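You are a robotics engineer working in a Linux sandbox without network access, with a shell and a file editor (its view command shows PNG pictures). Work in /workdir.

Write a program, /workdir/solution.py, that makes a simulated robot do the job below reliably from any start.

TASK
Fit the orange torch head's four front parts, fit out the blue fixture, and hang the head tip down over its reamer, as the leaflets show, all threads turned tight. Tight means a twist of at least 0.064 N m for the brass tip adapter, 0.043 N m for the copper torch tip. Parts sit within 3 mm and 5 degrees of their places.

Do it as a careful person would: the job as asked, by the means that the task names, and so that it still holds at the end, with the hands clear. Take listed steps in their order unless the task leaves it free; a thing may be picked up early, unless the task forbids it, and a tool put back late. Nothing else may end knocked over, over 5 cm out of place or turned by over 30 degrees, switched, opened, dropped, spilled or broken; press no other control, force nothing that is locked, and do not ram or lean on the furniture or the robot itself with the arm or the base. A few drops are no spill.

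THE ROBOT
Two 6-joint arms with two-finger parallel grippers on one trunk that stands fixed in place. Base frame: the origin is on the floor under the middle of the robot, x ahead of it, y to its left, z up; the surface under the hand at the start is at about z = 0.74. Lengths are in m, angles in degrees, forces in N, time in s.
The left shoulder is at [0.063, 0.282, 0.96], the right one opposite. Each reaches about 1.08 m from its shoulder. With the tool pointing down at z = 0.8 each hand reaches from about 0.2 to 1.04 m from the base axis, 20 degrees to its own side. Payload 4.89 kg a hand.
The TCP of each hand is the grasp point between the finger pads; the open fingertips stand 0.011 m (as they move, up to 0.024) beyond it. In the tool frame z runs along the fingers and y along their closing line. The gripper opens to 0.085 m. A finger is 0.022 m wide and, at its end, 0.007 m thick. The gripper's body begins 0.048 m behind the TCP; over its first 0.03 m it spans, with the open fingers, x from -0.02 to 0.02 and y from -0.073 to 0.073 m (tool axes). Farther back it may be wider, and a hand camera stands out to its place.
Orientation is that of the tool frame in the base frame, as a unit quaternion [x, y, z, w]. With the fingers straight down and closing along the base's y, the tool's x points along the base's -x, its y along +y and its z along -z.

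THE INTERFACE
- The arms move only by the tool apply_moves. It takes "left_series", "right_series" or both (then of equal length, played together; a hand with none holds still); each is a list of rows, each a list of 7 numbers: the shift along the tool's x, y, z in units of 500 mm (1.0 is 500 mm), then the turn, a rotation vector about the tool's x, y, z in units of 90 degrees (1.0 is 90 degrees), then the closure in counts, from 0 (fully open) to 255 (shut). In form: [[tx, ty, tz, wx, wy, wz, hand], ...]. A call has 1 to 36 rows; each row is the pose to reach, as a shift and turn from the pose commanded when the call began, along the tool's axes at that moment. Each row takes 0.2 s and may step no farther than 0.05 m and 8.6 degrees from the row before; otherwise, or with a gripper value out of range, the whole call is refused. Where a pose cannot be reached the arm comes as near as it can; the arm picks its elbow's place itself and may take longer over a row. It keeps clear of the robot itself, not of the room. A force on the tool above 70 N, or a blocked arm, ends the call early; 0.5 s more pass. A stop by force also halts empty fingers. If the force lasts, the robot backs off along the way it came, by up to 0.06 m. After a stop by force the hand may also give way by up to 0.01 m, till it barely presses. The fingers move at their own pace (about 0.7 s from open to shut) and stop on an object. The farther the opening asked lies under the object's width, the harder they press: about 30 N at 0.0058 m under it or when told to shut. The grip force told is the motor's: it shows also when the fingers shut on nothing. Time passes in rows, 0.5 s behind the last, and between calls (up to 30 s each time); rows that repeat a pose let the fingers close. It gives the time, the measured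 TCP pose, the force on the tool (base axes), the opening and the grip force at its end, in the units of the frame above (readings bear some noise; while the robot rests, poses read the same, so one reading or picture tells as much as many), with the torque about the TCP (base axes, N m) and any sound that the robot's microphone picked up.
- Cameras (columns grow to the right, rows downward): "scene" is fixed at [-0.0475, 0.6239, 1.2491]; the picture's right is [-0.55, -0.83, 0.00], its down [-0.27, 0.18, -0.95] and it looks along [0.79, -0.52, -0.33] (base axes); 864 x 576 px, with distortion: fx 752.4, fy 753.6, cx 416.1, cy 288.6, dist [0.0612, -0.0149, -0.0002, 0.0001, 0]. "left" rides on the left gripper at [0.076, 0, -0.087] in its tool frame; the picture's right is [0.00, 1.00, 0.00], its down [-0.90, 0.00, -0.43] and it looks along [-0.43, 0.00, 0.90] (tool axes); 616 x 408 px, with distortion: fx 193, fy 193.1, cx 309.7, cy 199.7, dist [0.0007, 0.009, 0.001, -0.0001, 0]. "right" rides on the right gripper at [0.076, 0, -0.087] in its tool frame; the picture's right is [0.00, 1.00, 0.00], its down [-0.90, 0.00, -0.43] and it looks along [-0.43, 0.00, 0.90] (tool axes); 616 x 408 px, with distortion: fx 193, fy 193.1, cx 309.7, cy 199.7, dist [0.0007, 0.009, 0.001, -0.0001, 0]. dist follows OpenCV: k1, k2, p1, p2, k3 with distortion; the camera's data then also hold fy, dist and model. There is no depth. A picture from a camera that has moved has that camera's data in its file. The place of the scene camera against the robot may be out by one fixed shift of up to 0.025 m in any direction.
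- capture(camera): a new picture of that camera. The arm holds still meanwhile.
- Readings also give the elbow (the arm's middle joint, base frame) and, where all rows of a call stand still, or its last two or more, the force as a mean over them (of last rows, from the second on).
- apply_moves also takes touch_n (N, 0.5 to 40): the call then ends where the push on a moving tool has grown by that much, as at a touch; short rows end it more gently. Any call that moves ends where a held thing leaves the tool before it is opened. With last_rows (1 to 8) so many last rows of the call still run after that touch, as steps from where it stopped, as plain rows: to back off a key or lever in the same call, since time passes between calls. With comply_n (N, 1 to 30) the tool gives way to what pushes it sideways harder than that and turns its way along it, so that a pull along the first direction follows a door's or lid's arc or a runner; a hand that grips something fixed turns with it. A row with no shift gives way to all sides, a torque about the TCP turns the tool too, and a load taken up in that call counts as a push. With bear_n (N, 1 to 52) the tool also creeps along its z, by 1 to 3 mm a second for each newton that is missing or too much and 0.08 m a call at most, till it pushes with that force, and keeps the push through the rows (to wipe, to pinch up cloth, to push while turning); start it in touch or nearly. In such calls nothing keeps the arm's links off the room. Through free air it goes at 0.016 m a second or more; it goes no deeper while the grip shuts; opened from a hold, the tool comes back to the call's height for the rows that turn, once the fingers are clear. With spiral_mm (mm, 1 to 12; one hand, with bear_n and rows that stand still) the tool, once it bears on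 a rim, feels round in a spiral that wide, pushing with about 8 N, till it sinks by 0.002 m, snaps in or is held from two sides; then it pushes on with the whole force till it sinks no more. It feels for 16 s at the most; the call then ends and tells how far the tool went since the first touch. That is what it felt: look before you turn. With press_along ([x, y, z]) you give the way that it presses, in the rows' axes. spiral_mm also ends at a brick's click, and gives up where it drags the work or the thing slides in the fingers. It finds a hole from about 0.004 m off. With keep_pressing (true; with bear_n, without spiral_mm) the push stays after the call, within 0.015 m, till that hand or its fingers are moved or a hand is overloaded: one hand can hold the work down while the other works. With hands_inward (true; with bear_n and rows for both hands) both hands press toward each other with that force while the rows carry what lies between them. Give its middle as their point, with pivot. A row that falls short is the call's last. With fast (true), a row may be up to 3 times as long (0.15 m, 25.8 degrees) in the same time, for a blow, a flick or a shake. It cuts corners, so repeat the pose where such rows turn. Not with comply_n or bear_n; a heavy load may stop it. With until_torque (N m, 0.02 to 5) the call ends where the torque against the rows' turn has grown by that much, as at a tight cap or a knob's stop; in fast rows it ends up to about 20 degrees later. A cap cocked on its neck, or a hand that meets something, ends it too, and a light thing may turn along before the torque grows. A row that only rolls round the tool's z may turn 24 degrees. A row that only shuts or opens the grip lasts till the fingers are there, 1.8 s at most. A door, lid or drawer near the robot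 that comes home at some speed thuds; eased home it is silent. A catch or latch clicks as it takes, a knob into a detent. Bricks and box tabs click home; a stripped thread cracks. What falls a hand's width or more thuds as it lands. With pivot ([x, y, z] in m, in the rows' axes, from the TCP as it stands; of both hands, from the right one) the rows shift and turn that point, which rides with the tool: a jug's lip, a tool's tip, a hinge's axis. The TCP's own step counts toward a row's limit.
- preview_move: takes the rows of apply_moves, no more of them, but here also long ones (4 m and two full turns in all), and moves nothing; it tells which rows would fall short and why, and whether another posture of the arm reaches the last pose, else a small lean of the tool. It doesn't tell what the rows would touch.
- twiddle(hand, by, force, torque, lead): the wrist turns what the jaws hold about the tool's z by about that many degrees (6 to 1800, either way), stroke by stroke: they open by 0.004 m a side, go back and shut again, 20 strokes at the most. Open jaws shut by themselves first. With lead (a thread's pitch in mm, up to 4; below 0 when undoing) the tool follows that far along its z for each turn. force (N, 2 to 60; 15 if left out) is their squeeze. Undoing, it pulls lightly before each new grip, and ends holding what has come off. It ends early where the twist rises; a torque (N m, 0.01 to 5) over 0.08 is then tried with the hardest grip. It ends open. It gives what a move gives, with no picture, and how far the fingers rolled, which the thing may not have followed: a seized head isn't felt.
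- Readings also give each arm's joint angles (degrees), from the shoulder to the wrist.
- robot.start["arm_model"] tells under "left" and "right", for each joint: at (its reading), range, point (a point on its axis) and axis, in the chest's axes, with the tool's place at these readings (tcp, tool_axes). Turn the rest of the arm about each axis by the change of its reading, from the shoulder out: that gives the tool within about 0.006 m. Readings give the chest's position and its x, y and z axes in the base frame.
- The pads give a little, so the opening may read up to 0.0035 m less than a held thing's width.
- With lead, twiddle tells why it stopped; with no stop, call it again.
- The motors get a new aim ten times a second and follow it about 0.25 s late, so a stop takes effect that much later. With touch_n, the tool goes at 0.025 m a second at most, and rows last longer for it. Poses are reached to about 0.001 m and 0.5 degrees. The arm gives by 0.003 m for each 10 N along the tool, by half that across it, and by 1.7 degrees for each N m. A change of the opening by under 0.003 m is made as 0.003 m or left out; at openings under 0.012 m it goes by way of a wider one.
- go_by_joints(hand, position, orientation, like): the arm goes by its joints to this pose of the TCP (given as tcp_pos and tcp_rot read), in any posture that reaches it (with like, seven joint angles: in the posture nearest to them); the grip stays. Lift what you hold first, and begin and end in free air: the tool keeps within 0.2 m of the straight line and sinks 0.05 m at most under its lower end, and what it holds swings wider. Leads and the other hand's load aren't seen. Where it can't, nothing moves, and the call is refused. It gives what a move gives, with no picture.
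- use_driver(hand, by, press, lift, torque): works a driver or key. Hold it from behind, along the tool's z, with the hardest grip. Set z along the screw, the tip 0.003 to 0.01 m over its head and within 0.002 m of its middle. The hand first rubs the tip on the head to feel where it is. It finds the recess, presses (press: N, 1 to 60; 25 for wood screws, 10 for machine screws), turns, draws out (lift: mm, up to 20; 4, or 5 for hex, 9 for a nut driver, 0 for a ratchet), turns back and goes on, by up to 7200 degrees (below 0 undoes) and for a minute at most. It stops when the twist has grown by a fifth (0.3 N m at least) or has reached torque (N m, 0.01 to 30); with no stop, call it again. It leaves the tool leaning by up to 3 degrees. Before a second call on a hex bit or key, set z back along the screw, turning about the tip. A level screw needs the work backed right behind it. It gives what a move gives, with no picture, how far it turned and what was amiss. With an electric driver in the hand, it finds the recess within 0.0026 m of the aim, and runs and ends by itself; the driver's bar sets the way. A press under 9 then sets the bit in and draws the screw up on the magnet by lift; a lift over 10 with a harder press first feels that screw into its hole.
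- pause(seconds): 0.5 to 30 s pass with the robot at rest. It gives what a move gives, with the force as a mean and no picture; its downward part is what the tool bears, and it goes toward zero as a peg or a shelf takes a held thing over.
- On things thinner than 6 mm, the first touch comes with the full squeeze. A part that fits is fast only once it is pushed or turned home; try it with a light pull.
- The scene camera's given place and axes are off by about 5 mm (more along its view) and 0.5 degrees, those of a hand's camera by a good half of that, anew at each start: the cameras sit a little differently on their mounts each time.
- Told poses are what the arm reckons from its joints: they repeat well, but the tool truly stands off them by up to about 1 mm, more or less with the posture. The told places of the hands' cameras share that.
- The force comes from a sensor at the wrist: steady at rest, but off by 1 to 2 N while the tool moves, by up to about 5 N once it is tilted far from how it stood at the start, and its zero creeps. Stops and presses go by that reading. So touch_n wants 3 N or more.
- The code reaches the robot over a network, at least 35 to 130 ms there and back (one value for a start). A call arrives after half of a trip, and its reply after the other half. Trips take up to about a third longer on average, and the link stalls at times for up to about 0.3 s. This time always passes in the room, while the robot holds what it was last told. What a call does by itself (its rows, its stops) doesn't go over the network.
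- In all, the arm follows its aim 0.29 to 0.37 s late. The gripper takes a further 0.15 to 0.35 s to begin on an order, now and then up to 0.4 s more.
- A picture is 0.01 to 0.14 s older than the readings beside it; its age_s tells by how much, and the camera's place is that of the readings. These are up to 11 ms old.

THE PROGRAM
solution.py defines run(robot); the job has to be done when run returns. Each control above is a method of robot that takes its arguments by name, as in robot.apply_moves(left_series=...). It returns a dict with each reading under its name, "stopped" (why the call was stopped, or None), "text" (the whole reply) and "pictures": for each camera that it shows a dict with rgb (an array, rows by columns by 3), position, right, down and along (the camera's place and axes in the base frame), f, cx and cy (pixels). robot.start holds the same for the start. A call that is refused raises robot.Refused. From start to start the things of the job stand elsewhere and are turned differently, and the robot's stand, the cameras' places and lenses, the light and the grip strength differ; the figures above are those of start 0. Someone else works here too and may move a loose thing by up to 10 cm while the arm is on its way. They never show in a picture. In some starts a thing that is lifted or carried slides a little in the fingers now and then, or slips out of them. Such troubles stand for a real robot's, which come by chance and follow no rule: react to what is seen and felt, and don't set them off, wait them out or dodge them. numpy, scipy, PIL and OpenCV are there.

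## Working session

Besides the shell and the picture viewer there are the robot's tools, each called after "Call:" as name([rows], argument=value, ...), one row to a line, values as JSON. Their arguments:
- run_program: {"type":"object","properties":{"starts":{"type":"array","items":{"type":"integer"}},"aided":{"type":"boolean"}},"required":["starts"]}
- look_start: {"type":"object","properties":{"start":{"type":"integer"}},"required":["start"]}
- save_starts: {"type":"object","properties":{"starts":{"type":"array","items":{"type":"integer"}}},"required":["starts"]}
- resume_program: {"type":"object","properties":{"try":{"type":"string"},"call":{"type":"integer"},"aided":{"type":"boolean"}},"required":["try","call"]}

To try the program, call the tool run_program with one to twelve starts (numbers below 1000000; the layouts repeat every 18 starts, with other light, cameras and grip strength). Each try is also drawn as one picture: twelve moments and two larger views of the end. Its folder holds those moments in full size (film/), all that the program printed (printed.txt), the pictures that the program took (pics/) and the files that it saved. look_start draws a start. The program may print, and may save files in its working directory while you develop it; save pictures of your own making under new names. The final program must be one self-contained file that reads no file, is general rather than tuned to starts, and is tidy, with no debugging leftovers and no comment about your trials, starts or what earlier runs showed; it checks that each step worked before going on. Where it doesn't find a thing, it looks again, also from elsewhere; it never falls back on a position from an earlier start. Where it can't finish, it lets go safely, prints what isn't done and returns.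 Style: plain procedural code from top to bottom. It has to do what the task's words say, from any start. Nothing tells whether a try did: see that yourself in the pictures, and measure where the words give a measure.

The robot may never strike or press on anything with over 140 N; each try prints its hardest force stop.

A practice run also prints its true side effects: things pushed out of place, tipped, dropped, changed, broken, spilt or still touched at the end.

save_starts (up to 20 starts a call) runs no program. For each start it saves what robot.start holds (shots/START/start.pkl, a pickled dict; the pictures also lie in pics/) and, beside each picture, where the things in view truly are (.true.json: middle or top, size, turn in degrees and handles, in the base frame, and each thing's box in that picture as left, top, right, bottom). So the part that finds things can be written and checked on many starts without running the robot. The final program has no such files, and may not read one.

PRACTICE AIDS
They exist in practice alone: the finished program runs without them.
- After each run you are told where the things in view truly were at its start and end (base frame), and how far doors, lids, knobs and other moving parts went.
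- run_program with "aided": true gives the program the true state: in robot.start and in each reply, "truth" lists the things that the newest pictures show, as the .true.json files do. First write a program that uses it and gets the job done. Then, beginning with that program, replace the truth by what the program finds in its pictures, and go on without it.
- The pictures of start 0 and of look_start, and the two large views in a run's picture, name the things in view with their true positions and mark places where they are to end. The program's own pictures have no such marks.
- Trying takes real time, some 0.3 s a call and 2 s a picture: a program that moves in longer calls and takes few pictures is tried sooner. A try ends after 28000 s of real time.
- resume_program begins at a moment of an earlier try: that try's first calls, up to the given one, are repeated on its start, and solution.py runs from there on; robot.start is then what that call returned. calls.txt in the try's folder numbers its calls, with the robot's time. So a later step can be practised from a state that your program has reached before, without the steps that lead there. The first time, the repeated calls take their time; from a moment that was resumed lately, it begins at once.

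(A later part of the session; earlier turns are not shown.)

```bash
cd /workdir; ls; wc -l src/*; cat mk.sh; cat src/b_*.py
```

```text
dev
mk.sh
pics
runs
shots
solution.py
src
start0
v
  209 src/a_base.py
  262 src/b_shapes.py
  184 src/c_see.py
  253 src/d_move.py
  295 src/e_find.py
  168 src/f_survey.py
  198 src/g_plan.py
  448 src/h_work.py
 2017 total
#!/bin/bash
# mk.sh [run call] [extra.py]
cd /workdir
if [ "$1" = final ]; then cat src/*.py > solution.py; else
cat src/*.py dev/harness.py > solution.py
if [ -n "$2" ]; then echo "RESUME=('$1',$2)" >> solution.py; else echo "RESUME=None" >> solution.py; fi
[ -n "$EXTRA" ] && cat $EXTRA >> solution.py
fi
python3 -c "exec(open('/workdir/solution.py').read().replace(\"open('log.txt','w')\",'None'))" && wc -l solution.py


# ---------------------------------------------------------------- the fixture (mm, from the head holder's foot on the table)

PLATE = (-85, 85, -335, 50, 16)
BLOCK = (-20, 75, -227, -77, 70)
SPINDLE = (25, -120, 86.5)
STUD = (25, -197, 81.5)
RING = (47, -285, 38)
FRAME = (-43, -287, 26)
PEGS = [(-60, -90, 39), (-60, -147, 39), (-60, -204, 39)]
HOLDER = (0, 0, 27.7)
TRAY = (39, 71, 115, 215, 18)
SOCKETS = {"head": (0, 0, 16), "torch": (0, 0, 16), "tip": (55, 190, 12), "reamer": (55, 140, 4)}


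def circle(middle, radius, count=24):
    """Points of a level circle and its tangents, anticlockwise; a negative radius runs clockwise."""
    angles = np.arange(count) * 2 * np.pi / count
    spokes = np.c_[np.cos(angles), np.sin(angles), np.zeros(count)]
    return np.c_[(middle + abs(radius) * spokes) * MM, np.sign(radius) * np.cross(UP, spokes)]


def segment(start, end, count):
    start, along = np.asarray(start, float), np.subtract(end, start)
    edges = np.empty((count, 6))
    edges[:, :3] = (start + along * (np.arange(count)[:, None] + 1) / (count + 1)) * MM
    edges[:, 3:] = along / math.hypot(*along)
    return edges


def polygon(corners, count=6):
    return np.vstack([segment(a, b, count) for a, b in zip(corners, np.roll(corners, -1, 0))])


def oblong(middle, half_x, half_y):
    return middle + np.array([[1, 1, 0], [-1, 1, 0], [-1, -1, 0], [1, -1, 0]]) * [half_x, half_y, 0]


def hexagon(middle, across_flats):
    return circle(middle, across_flats / np.sqrt(3), 6)[:, :3] / MM


# All these edges have bare metal or table on their left and blue paint or shade on their right.
FIXTURE_EDGES = np.vstack([
    circle(HOLDER, 34.1), polygon(hexagon(HOLDER, 46.7)[::-1], 3), circle(SPINDLE, -6, 12), circle(SPINDLE, 18.1),
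    circle(STUD, 4.9, 8), circle(RING, 23.1), circle(RING, -19.6), *[circle(peg, 8.15, 12) for peg in PEGS],
    polygon(oblong(FRAME, 23.6, 28.65)), polygon(oblong(FRAME, 20.7, 25.7)[::-1]),
    polygon(oblong((-47, 0, 16.7), 5.25, 31.2), 4), polygon(oblong((0, -142.5, 14.6), 84.5, 192.1)[::-1], 16)])


# ---------------------------------------------------------------- the parts

# Each part is a stack of sections along its own z, in mm: from, to, radius there and there,
# colour, and number of flats (with flats, the radius is that of the circle which touches them).
SECTIONS = {
    "head": [(0, 12, 22.8, 22.8, "plain", 6), (12, 34, 27, 27, "plain", 0), (34, 50, 28, 28, "plain", 0),
             (50, 107, 26, 26, "copper", 0), (107, 118, 26, 17.6, "copper", 0), (118, 155, 12, 12, "dark", 0),
             (155, 160, 12.6, 12.6, "brass", 0), (160, 165, 12.1, 12.1, "dark", 0), (165, 171, 19, 19, "plain", 0),
             (171, 186, 10, 10, "brass", 0), (186, 194, 2.7, 2.7, "brass", 0)],
    "adapter": [(0, 32, 6, 6, "brass", 6)],
    "diffuser": [(0, 22, 10, 10, "plain", 0)],
    "tip": [(0, 7, 2.7, 2.7, "copper", 0), (7, 22.2, 4.7, 4.7, "copper", 6), (22.2, 29, 4.3, 2.3, "copper", 0)],
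    "nozzle": [(0, 11, 13, 13, "plain", 0), (11, 46, 13.4, 13.4, "copper", 0), (46, 72, 13.4, 11.5, "copper", 0)],
    "reamer": [(0, 14, 5, 5, "plain", 0), (14, 21.7, 12.4, 12.4, "dark", 0), (21.7, 37.4, 6.6, 6.6, "plain", 0)],
    "rest": [(0, 20, 26, 26, "plain", 0), (20, 85.5, 25, 25, "open", 0), (85.5, 120, 25.9, 25.9, "plain", 0)],
    "spray cup": [(0, 14, 10.9, 10.9, "brass", 0), (14, 26, 10.9, 17, "brass", 0)],
    "flask": [(0, 70, 19, 19, "plain", 0), (70, 78, 19, 10.4, "plain", 0), (78, 93, 10.8, 10.8, "red", 0)],
    "spatter cup": [(0, 34, 19.55, 19.55, "brass", 4)],
    "reserve": [(0, 46, 13.4, 13.4, "plain", 0), (46, 72, 13.4, 11.5, "plain", 0)],
}
SECTIONS["torch"] = SECTIONS["head"][:-2] + [(z0 + 171, z1 + 171, *rest) for z0, z1, *rest in SECTIONS["nozzle"]]
# The mouths of the bores: height and radius.
MOUTHS = {"adapter": [(0, 3), (32, 3)], "diffuser": [(0, 7.25), (22, 7.25)], "nozzle": [(0, 10.5), (72, 8.25)],
          "rest": [(0, 20), (120, 15.8)], "spray cup": [(0, 5.5), (26, 13.9)], "spatter cup": [(34, 17.3)],
          "reserve": [(0, 10.5), (72, 8.25)]}
STREAKED = {"reserve": (0, 72, 12.7), "rest": (20, 85, 25)}
GROOVES = 16.7
CUP_STRETCH = 5
HEAVY = ("head", "torch")
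FRONT_PARTS = ("adapter", "diffuser", "tip", "nozzle")
HELD_BY_RIM = ("spray cup",)
# Heights on each part's axis at which it is easiest to tell from the table.
MARKS = {"head": (80, 137, 58, 102), "adapter": (16, 4, 28), "diffuser": (11, 2, 20), "tip": (15, 8, 23), "nozzle": (40, 14, 68),
         "reamer": (18,), "rest": (55, 100, 10), "spray cup": (13, 3, 23), "flask": (86, 8, 40), "spatter cup": (17,),
         "reserve": (36, 5, 20, 52, 67), "torch": (80, 137, 58, 102)}
LYING_TILTS = {"head": [92], "torch": [92], "reamer": [90, 110, 63], "spray cup": [77]}
HUES = {"red": 2, "copper": 36, "brass": 74}
COLOURS = ["plain", "dark", *HUES]


def length_of(kind):
    return SECTIONS[kind][-1][1] * MM


def middle_of(kind, frame):
    return into_base(frame, UP * length_of(kind) / 2)


def radii_of(kind, heights):
    """A part's radius at these heights on its axis, all in mm."""
    knots = np.array([knot for z0, z1, r0, r1, *_ in SECTIONS[kind] for knot in ((z0, r0), (z1, r1))])
    return np.interp(heights, *knots.T, 0, 0)


def corners_of(z, radius, flats):
    middle = np.array([0, 0, z])
    return hexagon(middle, 2 * radius) if flats == 6 else oblong(middle, radius, radius + CUP_STRETCH)


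def rim(z, radius, flats):
    if flats:
        return polygon(corners_of(z, radius, flats), 2 + int(radius / 4))
    return circle(np.array([0, 0, z]), radius, int(10 + 1.3 * radius))


@functools.cache
def rims_of(kind):
    """The edges of a part that do not depend on where it is seen from."""
    sections, found = SECTIONS[kind], []
    for below, (z0, z1, r0, r1, colour, flats), above in zip([None] + sections, sections, sections[1:] + [None]):
        if colour != "open":
            if below is None or abs(below[3] - r0) > 0.6:
                found.append(rim(z0, r0, flats))
            if above is None or abs(above[2] - r1) > 0.6 or above[4:] != (colour, flats):
                found.append(rim(z1, r1, flats))
    mouths = [rim(z, radius, 4 * (kind == "spatter cup")) for z, radius in MOUTHS.get(kind, [])]
    return np.vstack(found + mouths)


def inside(kind, points, margin=0.3):
    """Which points, given in the part's frame, lie within its outer shape."""
    x, y, z = np.moveaxis(np.asarray(points) / MM, -1, 0)
    spread = {0: np.hypot(x, y)}
    within = np.zeros(x.shape, bool)
    for z0, z1, r0, r1, _, flats in SECTIONS[kind]:
        if flats not in spread:
            spread[flats] = (np.maximum(abs(y), 0.866 * abs(x) + 0.5 * abs(y)) if flats == 6
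                             else np.maximum(abs(x), abs(y) - CUP_STRETCH))
        within |= (z > z0 + 0.05) & (z < z1 - 0.05) & (spread[flats] < r0 + (r1 - r0) * (z - z0) / (z1 - z0) - margin)
    return within


def unshaded(kind, points, eye):
    """Which points of a part its own body does not hide."""
    steps = np.array([1, 2, 4, 6, 9, 13, 18, 24, 32, 42, 55, 70, 90]) * MM
    return ~inside(kind, points[:, None] + unit(eye - points)[:, None] * steps[:, None]).any(1)


def outline(kind, eye):
    """The edges of a part that show from the eye, all in the part's frame."""
    sides = []
    ex, ey, ez = eye / MM
    for z0, z1, r0, r1, colour, flats in SECTIONS[kind]:
        count = int(1.8 * np.sqrt(z1 - z0)) - 2
        cosine = (r0 + (r1 - r0) / (z1 - z0) * (ez - z0)) / max(np.hypot(ex, ey), 1e-6)
        if flats:
            corners = corners_of(z0, r0, flats)
            facing = np.sum(np.cross(np.roll(corners, -1, 0) - corners, UP) * (eye / MM - corners), 1) > 0
            sides += [segment(corner, corner + UP * (z1 - z0), count) for corner in corners[facing != np.roll(facing, 1)]]
        elif colour != "open" and abs(cosine) < 0.97:
            for angle in np.arctan2(ey, ex) + np.array([-1, 1]) * np.arccos(cosine):
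                spoke = np.array([np.cos(angle), np.sin(angle), 0])
                sides.append(segment(r0 * spoke + z0 * UP, r1 * spoke + z1 * UP, count))
    edges = np.vstack([rims_of(kind), *sides])
    return edges[unshaded(kind, edges[:, :3], eye)]


def streaks(kind, eye):
    """Lines along the side of a lying part where glints or bars run that way."""
    z0, z1, radius = STREAKED[kind]
    angles = np.arctan2(eye[1], eye[0]) + np.arcsin([-0.7, -0.5, -0.2, 0.2, 0.5, 0.7])
    spokes = radius * np.c_[np.cos(angles), np.sin(angles), 0 * angles]
    return np.vstack([segment(spoke + z0 * UP, spoke + z1 * UP, 12) for spoke in spokes])


def colour_number(colour):
    return COLOURS.index(colour) if colour in COLOURS else 0


@functools.cache
def skin_of(kind):
    """Points spread over a part's sides, and the colour at each."""
    points, colours = [], []
    for z0, z1, r0, r1, colour, flats in SECTIONS[kind]:
        rings = int(np.ceil((z1 - z0) / (4 + max(r0, r1) / 4)))
        for share in (np.arange(rings) + 0.5) / rings:
            z, radius = z0 + share * (z1 - z0), r0 + share * (r1 - r0)
            ring = polygon(corners_of(z, radius, flats), 7 - flats) if flats else circle(z * UP, radius, 10)
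            points.append(ring[:, :3])
            colours += [colour_number(colour)] * len(ring)
    return np.vstack(points), np.array(colours)


@functools.cache
def hull_of(kind):
    """Balls of no size all over the part, for keeping it clear of other things."""
    points = np.vstack([skin_of(kind)[0], rims_of(kind)[::2, :3]])
    return np.c_[points, np.zeros(len(points))]


def solids_of(kind, frame):
    solids = []
    for z0, z1, r0, r1, _, flats in SECTIONS[kind]:
        across = [r0, r0 + CUP_STRETCH] if flats == 4 else [max(r0, r1) * (1.155 if flats else 1)]
        solids.append((frame @ pose(UP * (z0 + z1) / 2 * MM), np.array(across + [(z1 - z0) / 2]) * MM))
    return solids


def box_solid(frame, x0, x1, y0, y1, top):
    return frame @ pose(np.array([x0 + x1, y0 + y1, top]) * MM / 2), np.array([x1 - x0, y1 - y0, top]) * MM / 2


def walls_of(frame, x0, x1, y0, y1, top):
    return [box_solid(frame, a - 2, b + 2, c - 2, d + 2, top)
            for a, b, c, d in ((x0, x0, y0, y1), (x1, x1, y0, y1), (x0, x1, y0, y0), (x0, x1, y1, y1))]


def fixture_solids(frame):
    """Plate, block and tray, then what stands on them."""
    posts = [(HOLDER, 34), (SPINDLE, 19), (STUD, 5), (RING, 23)] + [(peg, 10) for peg in PEGS]
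    return [box_solid(frame, *PLATE), box_solid(frame, *BLOCK), box_solid(frame, *TRAY),
            box_solid(frame, FRAME[0] - 24, FRAME[0] + 24, FRAME[1] - 29, FRAME[1] + 29, FRAME[2]),
            *[(frame @ pose(np.array([x, y, top / 2]) * MM), np.array([radius, top / 2]) * MM)
              for (x, y, top), radius in posts]]


# ---------------------------------------------------------------- the leaflets' stands (from the middle of the foot edge)

LEANING = pose((0, 0, 0), turn(EY, -62)) @ pose((0.15, 0, 0))
LEAFLET_EDGES = polygon(into_base(LEANING, oblong((0, 0, 0), 0.15, 0.21)) / MM, 12)


def leaflet_solids(frame):
    return [(frame @ LEANING @ pose((0, 0, -0.003)), np.array([0.153, 0.214, 0.006])),
            (frame @ pose((0.15, 0, 0.1), turn(EY, -22)), np.array([0.008, 0.214, 0.11]))]


# ---------------------------------------------------------------- the steps, in the leaflets' order

# Part; its seat in the fixture's frame; from how high above the seat it has to come straight down; below what height it is
# on; how far to move aside when it lands on the rim (all mm); how hard to feel for it (N). The torch is the finished head.
JOB = [
    ("head", (0, 0, 16), 12, 5.5, 1.1, 5),
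    ("adapter", (0, 0, 202), 8, 5.5, 1.1, 6),
    ("diffuser", (0, 0, 202), 32, 8, 1.1, 8),
    ("tip", (0, 0, 227), 7, 5.2, 1.1, 6),
    ("nozzle", (0, 0, 187), 69, 16, 1.1, 6),
    ("reamer", (*SPINDLE[:2], 73), 14, 6, 1.1, 8),
    ("rest", (*SPINDLE[:2], 70), 42, 8, 2, 6),
    ("spray cup", (*STUD[:2], 70), 12, 7, 1.1, 6),
    ("flask", (*RING[:2], 16), 22, 9, 1.1, 6),
    ("spatter cup", (*FRAME[:2], 16), 10, 4, 1.1, 3.5),
    *[("reserve", (*peg[:2], 16), 23, 9, 1.3, 6) for peg in PEGS],
    ("torch", (*SPINDLE[:2], 361.5), 72, 15, 3, 6),
]
# The twist (N m) to which the threads are turned, the finger opening for pressing the parts that click,
# and the part that shows where another one has to go.
THREADS = {"adapter": 0.11, "tip": 0.075}
PITCH = 1.0
CLICKS = {"diffuser": 0.0155, "nozzle": 0.0135, "spray cup": 0.024}
GUIDES = {"adapter": "head", "diffuser": "adapter", "tip": "adapter", "nozzle": "diffuser", "torch": "rest"}
```

```bash
cd /workdir; cat src/h_*.py
```

```text
# ---------------------------------------------------------------- handling

def lose(part, place):
    part.update(frame=None, last=place, seated=False, fast=False)


def holds(hand):
    return latest[hand + "_width"] > 0.003


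def held_frame(hand):
    return tool_pose(hand) @ arms[hand]["load"]["grip"]


def lower_end(kind, frame):
    return into_base(frame, UP * length_of(kind) * (frame[2, 2] < 0))


def touching(robot, hand, way, push):
    """Follow a way till the tool meets something; tells whether it did."""
    stopped = follow(robot, hand, way, touch_n=push)["stopped"]
    if stopped and "as was asked" not in stopped:
        raise Trouble(stopped)
    return bool(stopped)


def lower(robot, hand, distance, push):
    """Go slowly straight down; tells whether the tool met something."""
    legs = max(1, int(np.ceil(distance / 0.028)))
    return any(touching(robot, hand, straight(tool_pose(hand), shifted(tool_pose(hand), -UP * distance / legs), 0.0008), push)
               for _ in range(legs))


def centre(robot, hand, point, spot):
    """Bring a point that rides on the tool over a spot, keeping its height."""
    for gain in (0.9, 0.6, 0.6):
        miss = (spot - into_base(tool_pose(hand), point)) * [1, 1, 0]
        if np.linalg.norm(miss) < 0.0005 or touching(robot, hand, [shifted(tool_pose(hand), gain * miss)], 8):
            break


def close_in(robot, hand, tool):
    """Bring the open fingers along their own line to a grasp."""
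    ahead = backed(tool, max(0, -into_frame(tool, tool_pose(hand)[:3, 3])[2] - 0.02))
    pass_along(robot, hand, straight(tool_pose(hand), ahead, 0.01))
    centre(robot, hand, np.zeros(3), ahead[:3, 3])
    touching(robot, hand, straight(ahead, tool, 0.004), 6)
    if math.dist(tool_pose(hand)[:3, 3], tool[:3, 3]) > 0.003:
        pass_along(robot, hand, straight(tool_pose(hand), backed(ahead, 0.02), 0.02))
        raise Trouble("the fingers met something")


def aim_at(view, part):
    """The pose of a part that is about to be taken, as the picture shows it, and the tool's pose for taking it."""
    kind, tool = part["kind"], part["frame"] @ inverse(part["grip"])
    eye, points = camera_of(view)[:3, 3], into_base(part["frame"], skin_of(kind)[0])
    hiding = [solid for solid in fixture_solids(world["fixture"])[:2] if blocked(eye, points, [solid]).mean() > 0.2]
    frame, score = resting_fit([unexplained(view, part_solids(part) + hiding)], kind, part["frame"], 0.0025)
    confirmed = part["last"] is not None and math.dist(part["last"], middle_of(kind, frame)) < 0.005
    if score < (0.5 if confirmed else 0.8) * PASSABLE.get(kind, 0.3):
        lose(part, middle_of(kind, frame))
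        raise Trouble("it is no longer where it was")
    if kind == "spatter cup" or lying(frame):
        return frame, frame @ inverse(part["grip"])
    tool = shifted(tool, (frame - part["frame"])[:3, 3])
    if kind in THREADS and part["purpose"] == "seat":
        on_flats = spun(tool, wrapped(angle_about(-UP, tool[:3, 0], frame[:3, 0]), 60))
        widths = part["width"], part["width"] + part["room"]
        if awkwardness(part["hand"], part, frame, inverse(on_flats) @ frame, widths, LIFT) < part["cost"] + 1:
            return frame, on_flats
    return frame, tool


def squeezed(kind, grip):
    """A part's pose in the tool's frame once the pads have centred and squared it."""
    axis = grip[:3, 2] if abs(grip[1, 2]) > 0.5 else unit(grip[:3, 2] * [1, 0, 1])
    return pose(middle_of(kind, grip) * [1, 0, 1] - axis * length_of(kind) / 2,
                Rotation.from_rotvec(np.cross(grip[:3, 2], axis)).as_matrix() @ grip[:3, :3])


def fit_in_hand(view, part, slide, across, along, tilt):
    """Fit a held part, taking it to have slid so far; it may be off so much across and along its axis, and tilted between the pads."""
    kind, tool, frame = part["kind"], tool_pose(part["hand"]), held_frame(part["hand"])
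    axis = frame[:3, 2]
    aside = unit(np.cross(tool[:3, 1], axis)) if abs(part["grip"][1, 2]) < 0.5 else unit(np.cross(tool[:3, 2], axis))
    height = length_of(kind) if kind in HELD_BY_RIM else into_frame(frame, tool[:3, 3])[2]
    tilts = [max(tilt, 0.05)] * 2 if kind in HELD_BY_RIM else [0.004, tilt]
    return fit_part([view], kind, shifted(frame, slide * axis), [across, 0.0004, along, *tilts, 0.3 * (kind in THREADS)],
                    pivot=pose(frame[:3, 3] + axis * height, np.c_[aside, np.cross(axis, aside), axis]))


def check_grip(view, part):
    """See how a part sits in the fingers: as before, slid along its axis, or shifted and tilted.

    It may have slid down to anywhere that it is as wide as the fingers' opening.
    """
    kind, hand = part["kind"], part["hand"]
    if not holds(hand):
        raise Trouble("it has left the fingers")
    before, width, rated = held_frame(hand), round(latest[hand + "_width"], 3), []
    end_on = abs(before[:3, 2] @ unit(middle_of(kind, before) - camera_of(view)[:3, 3])) > 0.94
    along = 0.0008 if end_on else 0.003
    slides = np.copysign(0.007, -before[2, 2]) * np.arange(-1 - length_of(kind) // 0.035, length_of(kind) / 0.007)
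    slides = [slide for slide in slides if abs(slide) < 0.01 or abs(girths(kind, part["grip"] @ pose(UP * slide), width).max(initial=0) - width) < 0.0035]
    guesses = [(0.2, 0, 0.0003, 0.0008, 0.006)]
    if abs(width - part["width"]) > 0.006:
        part["width"], guesses = width, []
    for slide in [0] if end_on else slides:
        guesses += [(0.15, slide, 0.0003, along, 0.015), (0, slide, 0.003, along, 0.12)]
    for bonus, *guess in guesses:
        frame, share = fit_in_hand(view, part, *guess)
        change = 3 * math.dist(frame[:3, 3], before[:3, 3]) + 0.008 * angle_between(frame[:3, 2], before[:3, 2])
        rated.append((bonus + share + likeness([view], kind, frame)[0] - change, frame))
    _, frame = max(rated, key=lambda one: one[0])
    part["grip"] = inverse(tool_pose(hand)) @ (head_spun_right([view], frame) if kind in HEAVY else frame)


def check_goal(part, goal, planned, way_up):
    """Make sure that the hand can still bring a part to its goal if that takes another pose than planned."""
    if remoteness(planned, goal @ inverse(part["grip"])) > 0.004 and best_goal(part, part, [goal], way_up) is None:
        raise Trouble("it has moved too far in the fingers")


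def let_go(robot, part):
    hand = part["hand"]
    part["frame"], arms[hand]["load"] = held_frame(hand), None
    set_opening(robot, hand, part["width"] + LEEWAY)
    shift_by(robot, hand, -tool_pose(hand)[:3, 2] * standoff(part["kind"], part["grip"]), 0.012)


def set_down(robot, part):
    """Put a held part on a free spot of the table, upright if that can be done; at worst the fingertips touch down first."""
    hand, spots = part["hand"], free_spots(part)
    goals = (table_goal(part, part, standing, spots + UP * gap) for gap in (0, 0.004, 0.012) for standing in (True, False))
    goal = next((goal for goal in goals if goal is not None), None)
    if goal is None:
        raise Trouble("there is no free spot for it")
    planned = goal @ inverse(part["grip"])
    travel(robot, hand, hover_over(goal, part, part["grip"], False))
    check_grip(look(robot, hand), part)
    goal = spun(goal, np.degrees(difference(goal, held_frame(hand))[5]))
    check_goal(part, goal, planned, HOVER)
    tool = goal @ inverse(part["grip"])
    touching(robot, hand, straight(tool_pose(hand), shifted(tool, UP * 0.005), 0.003, 3), 5)
    if not (lower(robot, hand, 0.012, 3) or lower(robot, hand, 0.012, 3)):
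        raise Trouble("it did not meet the table")
    let_go(robot, part)
    part["frame"] = shifted(goal, np.r_[(part["frame"] - goal)[:2, 3], spots[0, 2] - lowest(goal, hull_of(part["kind"]))])


def part_of_kind(kind):
    return next(part for part in world["parts"] if part["kind"] == kind)


def seat_in_view(view, part):
    """Where the picture shows the middle of a held part's seat."""
    held = solids_of(part["kind"], held_frame(part["hand"]))
    if part["kind"] not in GUIDES:
        frame, _ = fit_fixture(part["hand"], [view], world["fixture"], (3, 2, 1.5, 1.5), held + part_solids(), calibrate=False)
        return into_base(frame, part["seat"])
    guide = part_of_kind(GUIDES[part["kind"]])
    top = UP * length_of(guide["kind"])
    frame, _ = fit_part([view], guide["kind"], guide["frame"], [0.0015, 0.0015, 0.0002, 0.006, 0.006, 0.3 * (guide["kind"] in THREADS)],
                        held + obstacles(guide), pose(into_base(guide["frame"], top)))
    return np.r_[into_base(frame, top)[:2], seat_of(part)[2, 3]]


def feel_in(robot, part, seat, tries):
    """Lower a held part onto its seat; where it lands on the rim, lift it and try right beside. Tells whether it went on."""
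    kind, hand = part["kind"], part["hand"]
    end, aim = into_frame(seat @ inverse(part["grip"]), lower_end(kind, seat)), lower_end(kind, seat)
    pass_along(robot, hand, straight(tool_pose(hand), shifted(seat, UP * (part["depth"] + 0.005)) @ inverse(part["grip"]), 0.008, 3))
    pattern = level_grid(np.arange(-6, 6.1, 0.25), np.arange(-6, 6.1, 0.25), 0).reshape(-1, 3)
    pattern = pattern[np.argsort(np.linalg.norm(pattern, axis=1))] * part["step"]
    spots, ledge = aim + pattern, part["depth"]
    for _ in range(tries):
        centre(robot, hand, end, spots[0])
        lower(robot, hand, into_base(tool_pose(hand), end)[2] - aim[2] + 0.005, part["push"])
        reached = into_base(tool_pose(hand), end)
        if reached[2] - aim[2] < part["home"]:
            return True
        if reached[2] - aim[2] < ledge - 0.004:
            spots, ledge = reached + pattern, reached[2] - aim[2]
        for tried, apart in ((spots[0], 0.5), (reached, 0.9)):
            spots = spots[np.linalg.norm((spots - tried)[:, :2], axis=1) > apart * part["step"]]
        shift_by(robot, hand, UP * 0.004)
    return False


def take_hold(robot, part):
    kind, hand = part["kind"], part["hand"]
    before = backed(part["frame"] @ inverse(part["grip"]), standoff(kind, part["grip"]))
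    travel(robot, hand, before, part["width"] + part["room"])
    view = look(robot, hand)
    check_neighbours(view, part)
    frame, tool = aim_at(view, part)
    lose(part, middle_of(kind, frame))
    close_in(robot, hand, tool)
    set_opening(robot, hand, 0)
    if abs(latest[hand + "_width"] - part["width"]) > 0.0045:
        set_opening(robot, hand, part["width"] + part["room"])
        pass_along(robot, hand, straight(tool_pose(hand), before, 0.02))
        raise Trouble("the fingers did not close on it")
    arms[hand]["load"] = part
    part["grip"] = squeezed(kind, inverse(tool_pose(hand)) @ frame)


def pick_up(robot, part, grasp):
    part.update(grasp)
    kind, hand, frame = part["kind"], part["hand"], part["frame"]
    try:
        take_hold(robot, part)
    except Trouble:
        arms[hand]["mishaps"].append((frame @ inverse(grasp["grip"]), 0.02))
        raise
    part["grip"] = taken = inverse(tool_pose(hand)) @ fit_in_hand(look(robot, hand), part, 0, 0.001, 0.0003, 0.006)[0]
    shift_by(robot, hand, UP * LIFT, 0.007)
    if kind in HEAVY:
        check_grip(look(robot, hand), part)
        if math.dist(part["grip"][:3, 3], taken[:3, 3]) > 0.02 and not lying(frame):
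            feel_in(robot, dict(world["steps"][0], hand=hand, grip=part["grip"]), frame, 24)
            let_go(robot, part)
            raise Trouble("it slid in the fingers")


def put_on_seat(robot, part):
    kind, hand = part["kind"], part["hand"]
    seat = seat_goal(part, part)
    if seat is None:
        raise Trouble("the hand cannot get to its seat")
    planned = seat @ inverse(part["grip"])
    travel(robot, hand, hover_over(seat, part, part["grip"], True))
    part["yaw"] = angle_about(UP, -EX, tool_pose(hand)[:3, 0] * [1, 1, 0])
    world["clicked"] = False
    for tries in (6, 10, 24):
        view = look(robot, hand)
        check_grip(view, part)
        spin = np.degrees(difference(seat, held_frame(hand))[5])
        seat = pose(seat_in_view(view, part), spun(seat, spin - wrapped(spin, PERIODS.get(kind, 1e-6)))[:3, :3])
        check_goal(part, seat, planned, part["depth"])
        if kind in THREADS and tilt_of(part["grip"]) < 176:
            raise Trouble("it sits askew in the fingers")
        if feel_in(robot, part, seat, tries):
            break
        shift_by(robot, hand, UP * (hover_over(seat, part, part["grip"], True) - tool_pose(hand))[2, 3], 0.008)
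    else:
        raise Trouble("it would not go onto its seat")
    part["seated"] = True
    if kind in THREADS:
        note(robot.twiddle(hand=hand, by=300, force=20, torque=THREADS[kind], lead=PITCH))
    let_go(robot, part)


def seen_on_seat(view, part):
    """Tell whether a picture shows a part on its seat, and if so note where exactly."""
    kind = part["kind"]
    frame, share = fit_part([view], kind, part["frame"], [0.001, 0.001, 0.0005, 0.01, 0.01, 0.3 * (kind in THREADS)], obstacles(part))
    seen = share > 0.38 and likeness([view], kind, frame)[0] > 0.8 * PASSABLE.get(kind, 0.3)
    if seen:
        part["frame"] = frame
    return seen


def check_seat(robot, part):
    """Look, if need be from several sides, whether a part sits on its seat; if a front part does not, check the head first."""
    middle = middle_of(part["kind"], part["frame"])
    if not (seen_on_seat(look(robot, part["hand"]), part)
            or any(seen_on_seat(view, part) for view in look_round(robot, middle, 0.13 + 0.5 * length_of(part["kind"])))):
        if part["kind"] in FRONT_PARTS:
            check_seat(robot, part_of_kind("head"))
        lose(part, middle)
        raise Trouble("the %s is not on its seat" % part["kind"])


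def above(part, height, width):
    """The tool's pose with the fingertips at a height on a seated part's axis."""
    return pose(into_base(part["frame"], UP * height) + UP * fingertip(width), tool_axes(part["yaw"]))


def screw_tight(robot, part):
    """Turn a seated part till a fresh grip meets the full twist at once."""
    kind, hand = part["kind"], part["hand"]
    tool = above(part, GRIPS[kind][1] * MM - 0.008, part["width"])
    travel(robot, hand, backed(tool, 0.05), part["width"] + LEEWAY)
    close_in(robot, hand, tool)
    for _ in range(5):
        reply = note(robot.twiddle(hand=hand, by=900, force=20, torque=THREADS[kind], lead=PITCH))
        tight = "torque asked" in (reply["stopped"] or "") and reply["fingers rolled"] < 60
        if tight:
            break
    set_opening(robot, hand, part["width"] + LEEWAY)
    shift_by(robot, hand, UP * 0.05, 0.012)
    if not tight:
        raise Trouble("its thread did not come tight")


def press_home(robot, part):
    """Push a seated part down with the fingertips till it clicks; ease off and open before rising, so that nothing is pinched."""
    kind, hand = part["kind"], part["hand"]
    tool = above(part, length_of(kind), CLICKS[kind])
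    travel(robot, hand, backed(tool, 0.016), CLICKS[kind])
    centre(robot, hand, UP * fingertip(CLICKS[kind]), tool[:3, 3])
    if lower(robot, hand, 0.028, 4):
        for push in (22, 32):
            if not world["clicked"]:
                follow(robot, hand, [tool_pose(hand)] * 10, bear_n=push)
    proud = tool_pose(hand)[2, 3] - fingertip(CLICKS[kind]) - length_of(kind) - seat_of(part)[2, 3]
    follow(robot, hand, [shifted(tool_pose(hand), UP * GIVE * max(0, latest[hand + "_contact_force"][2]))])
    set_opening(robot, hand, CLICKS[kind] + LEEWAY)
    shift_by(robot, hand, UP * 0.045, 0.012)
    if abs(proud) > (0.004 if world["clicked"] else 0.002):
        raise Trouble("it did not click home")


def neighbours(part):
    """The loose parts near enough to a part to be in the hand's way, the nearest first."""
    hull = into_base(part["frame"], hull_of(part["kind"])[:, :3])
    loose = [one for one in world["parts"] if one is not part and one["frame"] is not None and not one["seated"]]
    apart = [min(distance_to(solid, hull).min() for solid in solids_of(one["kind"], one["frame"])) for one in loose]
    return [loose[k] for k in np.argsort(apart) if apart[k] < 0.07]


def fetch(robot, part):
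    """Bring a part to its seat, or to where it is easier to take; if it is hemmed in, move a neighbour away."""
    for one in [part] + neighbours(part):
        grasp = choose_grasp(one, one is part)
        if grasp is not None:
            pick_up(robot, one, grasp)
            (put_on_seat if grasp["purpose"] == "seat" else set_down)(robot, one)
            return
    lose(part, middle_of(part["kind"], part["frame"]))
    raise Trouble("no hand can take hold of it")


def fit(robot, part):
    """Do what is still to be done for one part, once all that has gone astray is found."""
    for one in easiest_first():
        if one["frame"] is None and (one is part or one["last"] is not None):
            find_again(robot, one)
    if not part["seated"]:
        fetch(robot, part)
    if part["seated"]:
        if part["kind"] in THREADS or part["kind"] in CLICKS:
            travel(robot, part["hand"], above(part, length_of(part["kind"]) + HOVER, part["width"]))
            check_seat(robot, part)
            (screw_tight if part["kind"] in THREADS else press_home)(robot, part)
        part["frame"][2, 3] = min(part["frame"][2, 3], seat_of(part)[2, 3])
        check_seat(robot, part)
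        part.update(fast=True, shaken=False)


def free_hands(robot):
    """After trouble: set down what is still held, and note where something has been dropped."""
    for hand in HANDS:
        part = arms[hand]["load"]
        if part is not None:
            note(robot.pause(seconds=1.0))
            if holds(hand):
                shift_by(robot, hand, UP * (part["depth"] + 0.02), 0.008)
                check_grip(look(robot, hand), part)
                set_down(robot, part)
                continue
            frame, seat, arms[hand]["load"] = held_frame(hand), seat_of(part)[:3, 3], None
            lose(part, middle_of(part["kind"], frame))
            for one in world["parts"]:
                one["shaken"] |= part["kind"] in HEAVY and one["kind"] not in CLICKS
            if math.dist(frame[:2, 3], seat[:2]) < 0.006:
                part.update(frame=pose(seat + UP * part["home"] / 2, frame[:3, :3]), seated=True)


def put_straight_down(robot):
    """Leave what a hand still holds on whatever is below it."""
    for hand in HANDS:
        if arms[hand]["load"] is not None:
            lower(robot, hand, tool_pose(hand)[2, 3] - TABLE, 4)
            let_go(robot, arms[hand]["load"])


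def park_both(robot):
    for hand in HANDS:
        park(robot, hand)


# ---------------------------------------------------------------- the job

def prepare(robot):
    latest.update(robot.start)
    learn_arms(robot.start)
    for hand in HANDS:
        arms[hand]["parked"] = parked_solids(hand)
    steps = [{"kind": kind, "seat": np.array(seat) * MM, "depth": depth * MM, "home": home * MM, "step": step * MM, "push": push,
              "frame": None, "last": None, "hand": "left", "yaw": 0, "tries": 0, "searches": 0,
              "seated": False, "fast": False, "shaken": False}
             for kind, seat, depth, home, step, push in JOB]
    world.update(steps=steps, parts=steps[:-1], leaflets=[], clicked=False)


def steps_left():
    """The parts that are not yet in place, or that a heavy fall may have knocked out of it."""
    caged = "reamer" if part_of_kind("rest")["seated"] else None
    return [part for part in world["steps"] if not part["fast"] or (part["shaken"] and part["kind"] != caged)]


def begin_step(part):
    for hand in HANDS:
        arms[hand]["mishaps"] = []
    if part["kind"] == "torch":
        part["frame"] = world["steps"][0]["frame"]
        world["parts"] = world["steps"][5:]


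def do_steps(robot):
    """Work on the first step that is left, till there is none."""
    head = world["steps"][0]
    if head["frame"] is not None and math.dist(head["frame"][:3, 3], seat_of(head)[:3, 3]) < 0.004:
        head.update(seated=True, fast=True)
    while steps_left():
        part = steps_left()[0]
        if part["tries"] == 0:
            begin_step(part)
        if part["tries"] == 12:
            raise Trouble("the %s could not be fitted" % part["kind"])
        part["tries"] += 1
        try:
            free_hands(robot)
            fit(robot, steps_left()[0])
        except Lost:
            raise
        except (Trouble, robot.Refused) as trouble:
            print("%s: %s" % (part["kind"], trouble))


def run(robot):
    prepare(robot)
    try:
        survey(robot)
        do_steps(robot)
    except (Trouble, robot.Refused) as trouble:
        print("Stopped:", trouble)
    for clear in (free_hands, put_straight_down, park_both):
        try:
            clear(robot)
        except (Trouble, robot.Refused) as trouble:
            print("While clearing the hands:", trouble)
    left = [part["kind"] for part in steps_left()]
    print("Not known to be in place: " + ", ".join(left) if left else "All done.")
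```

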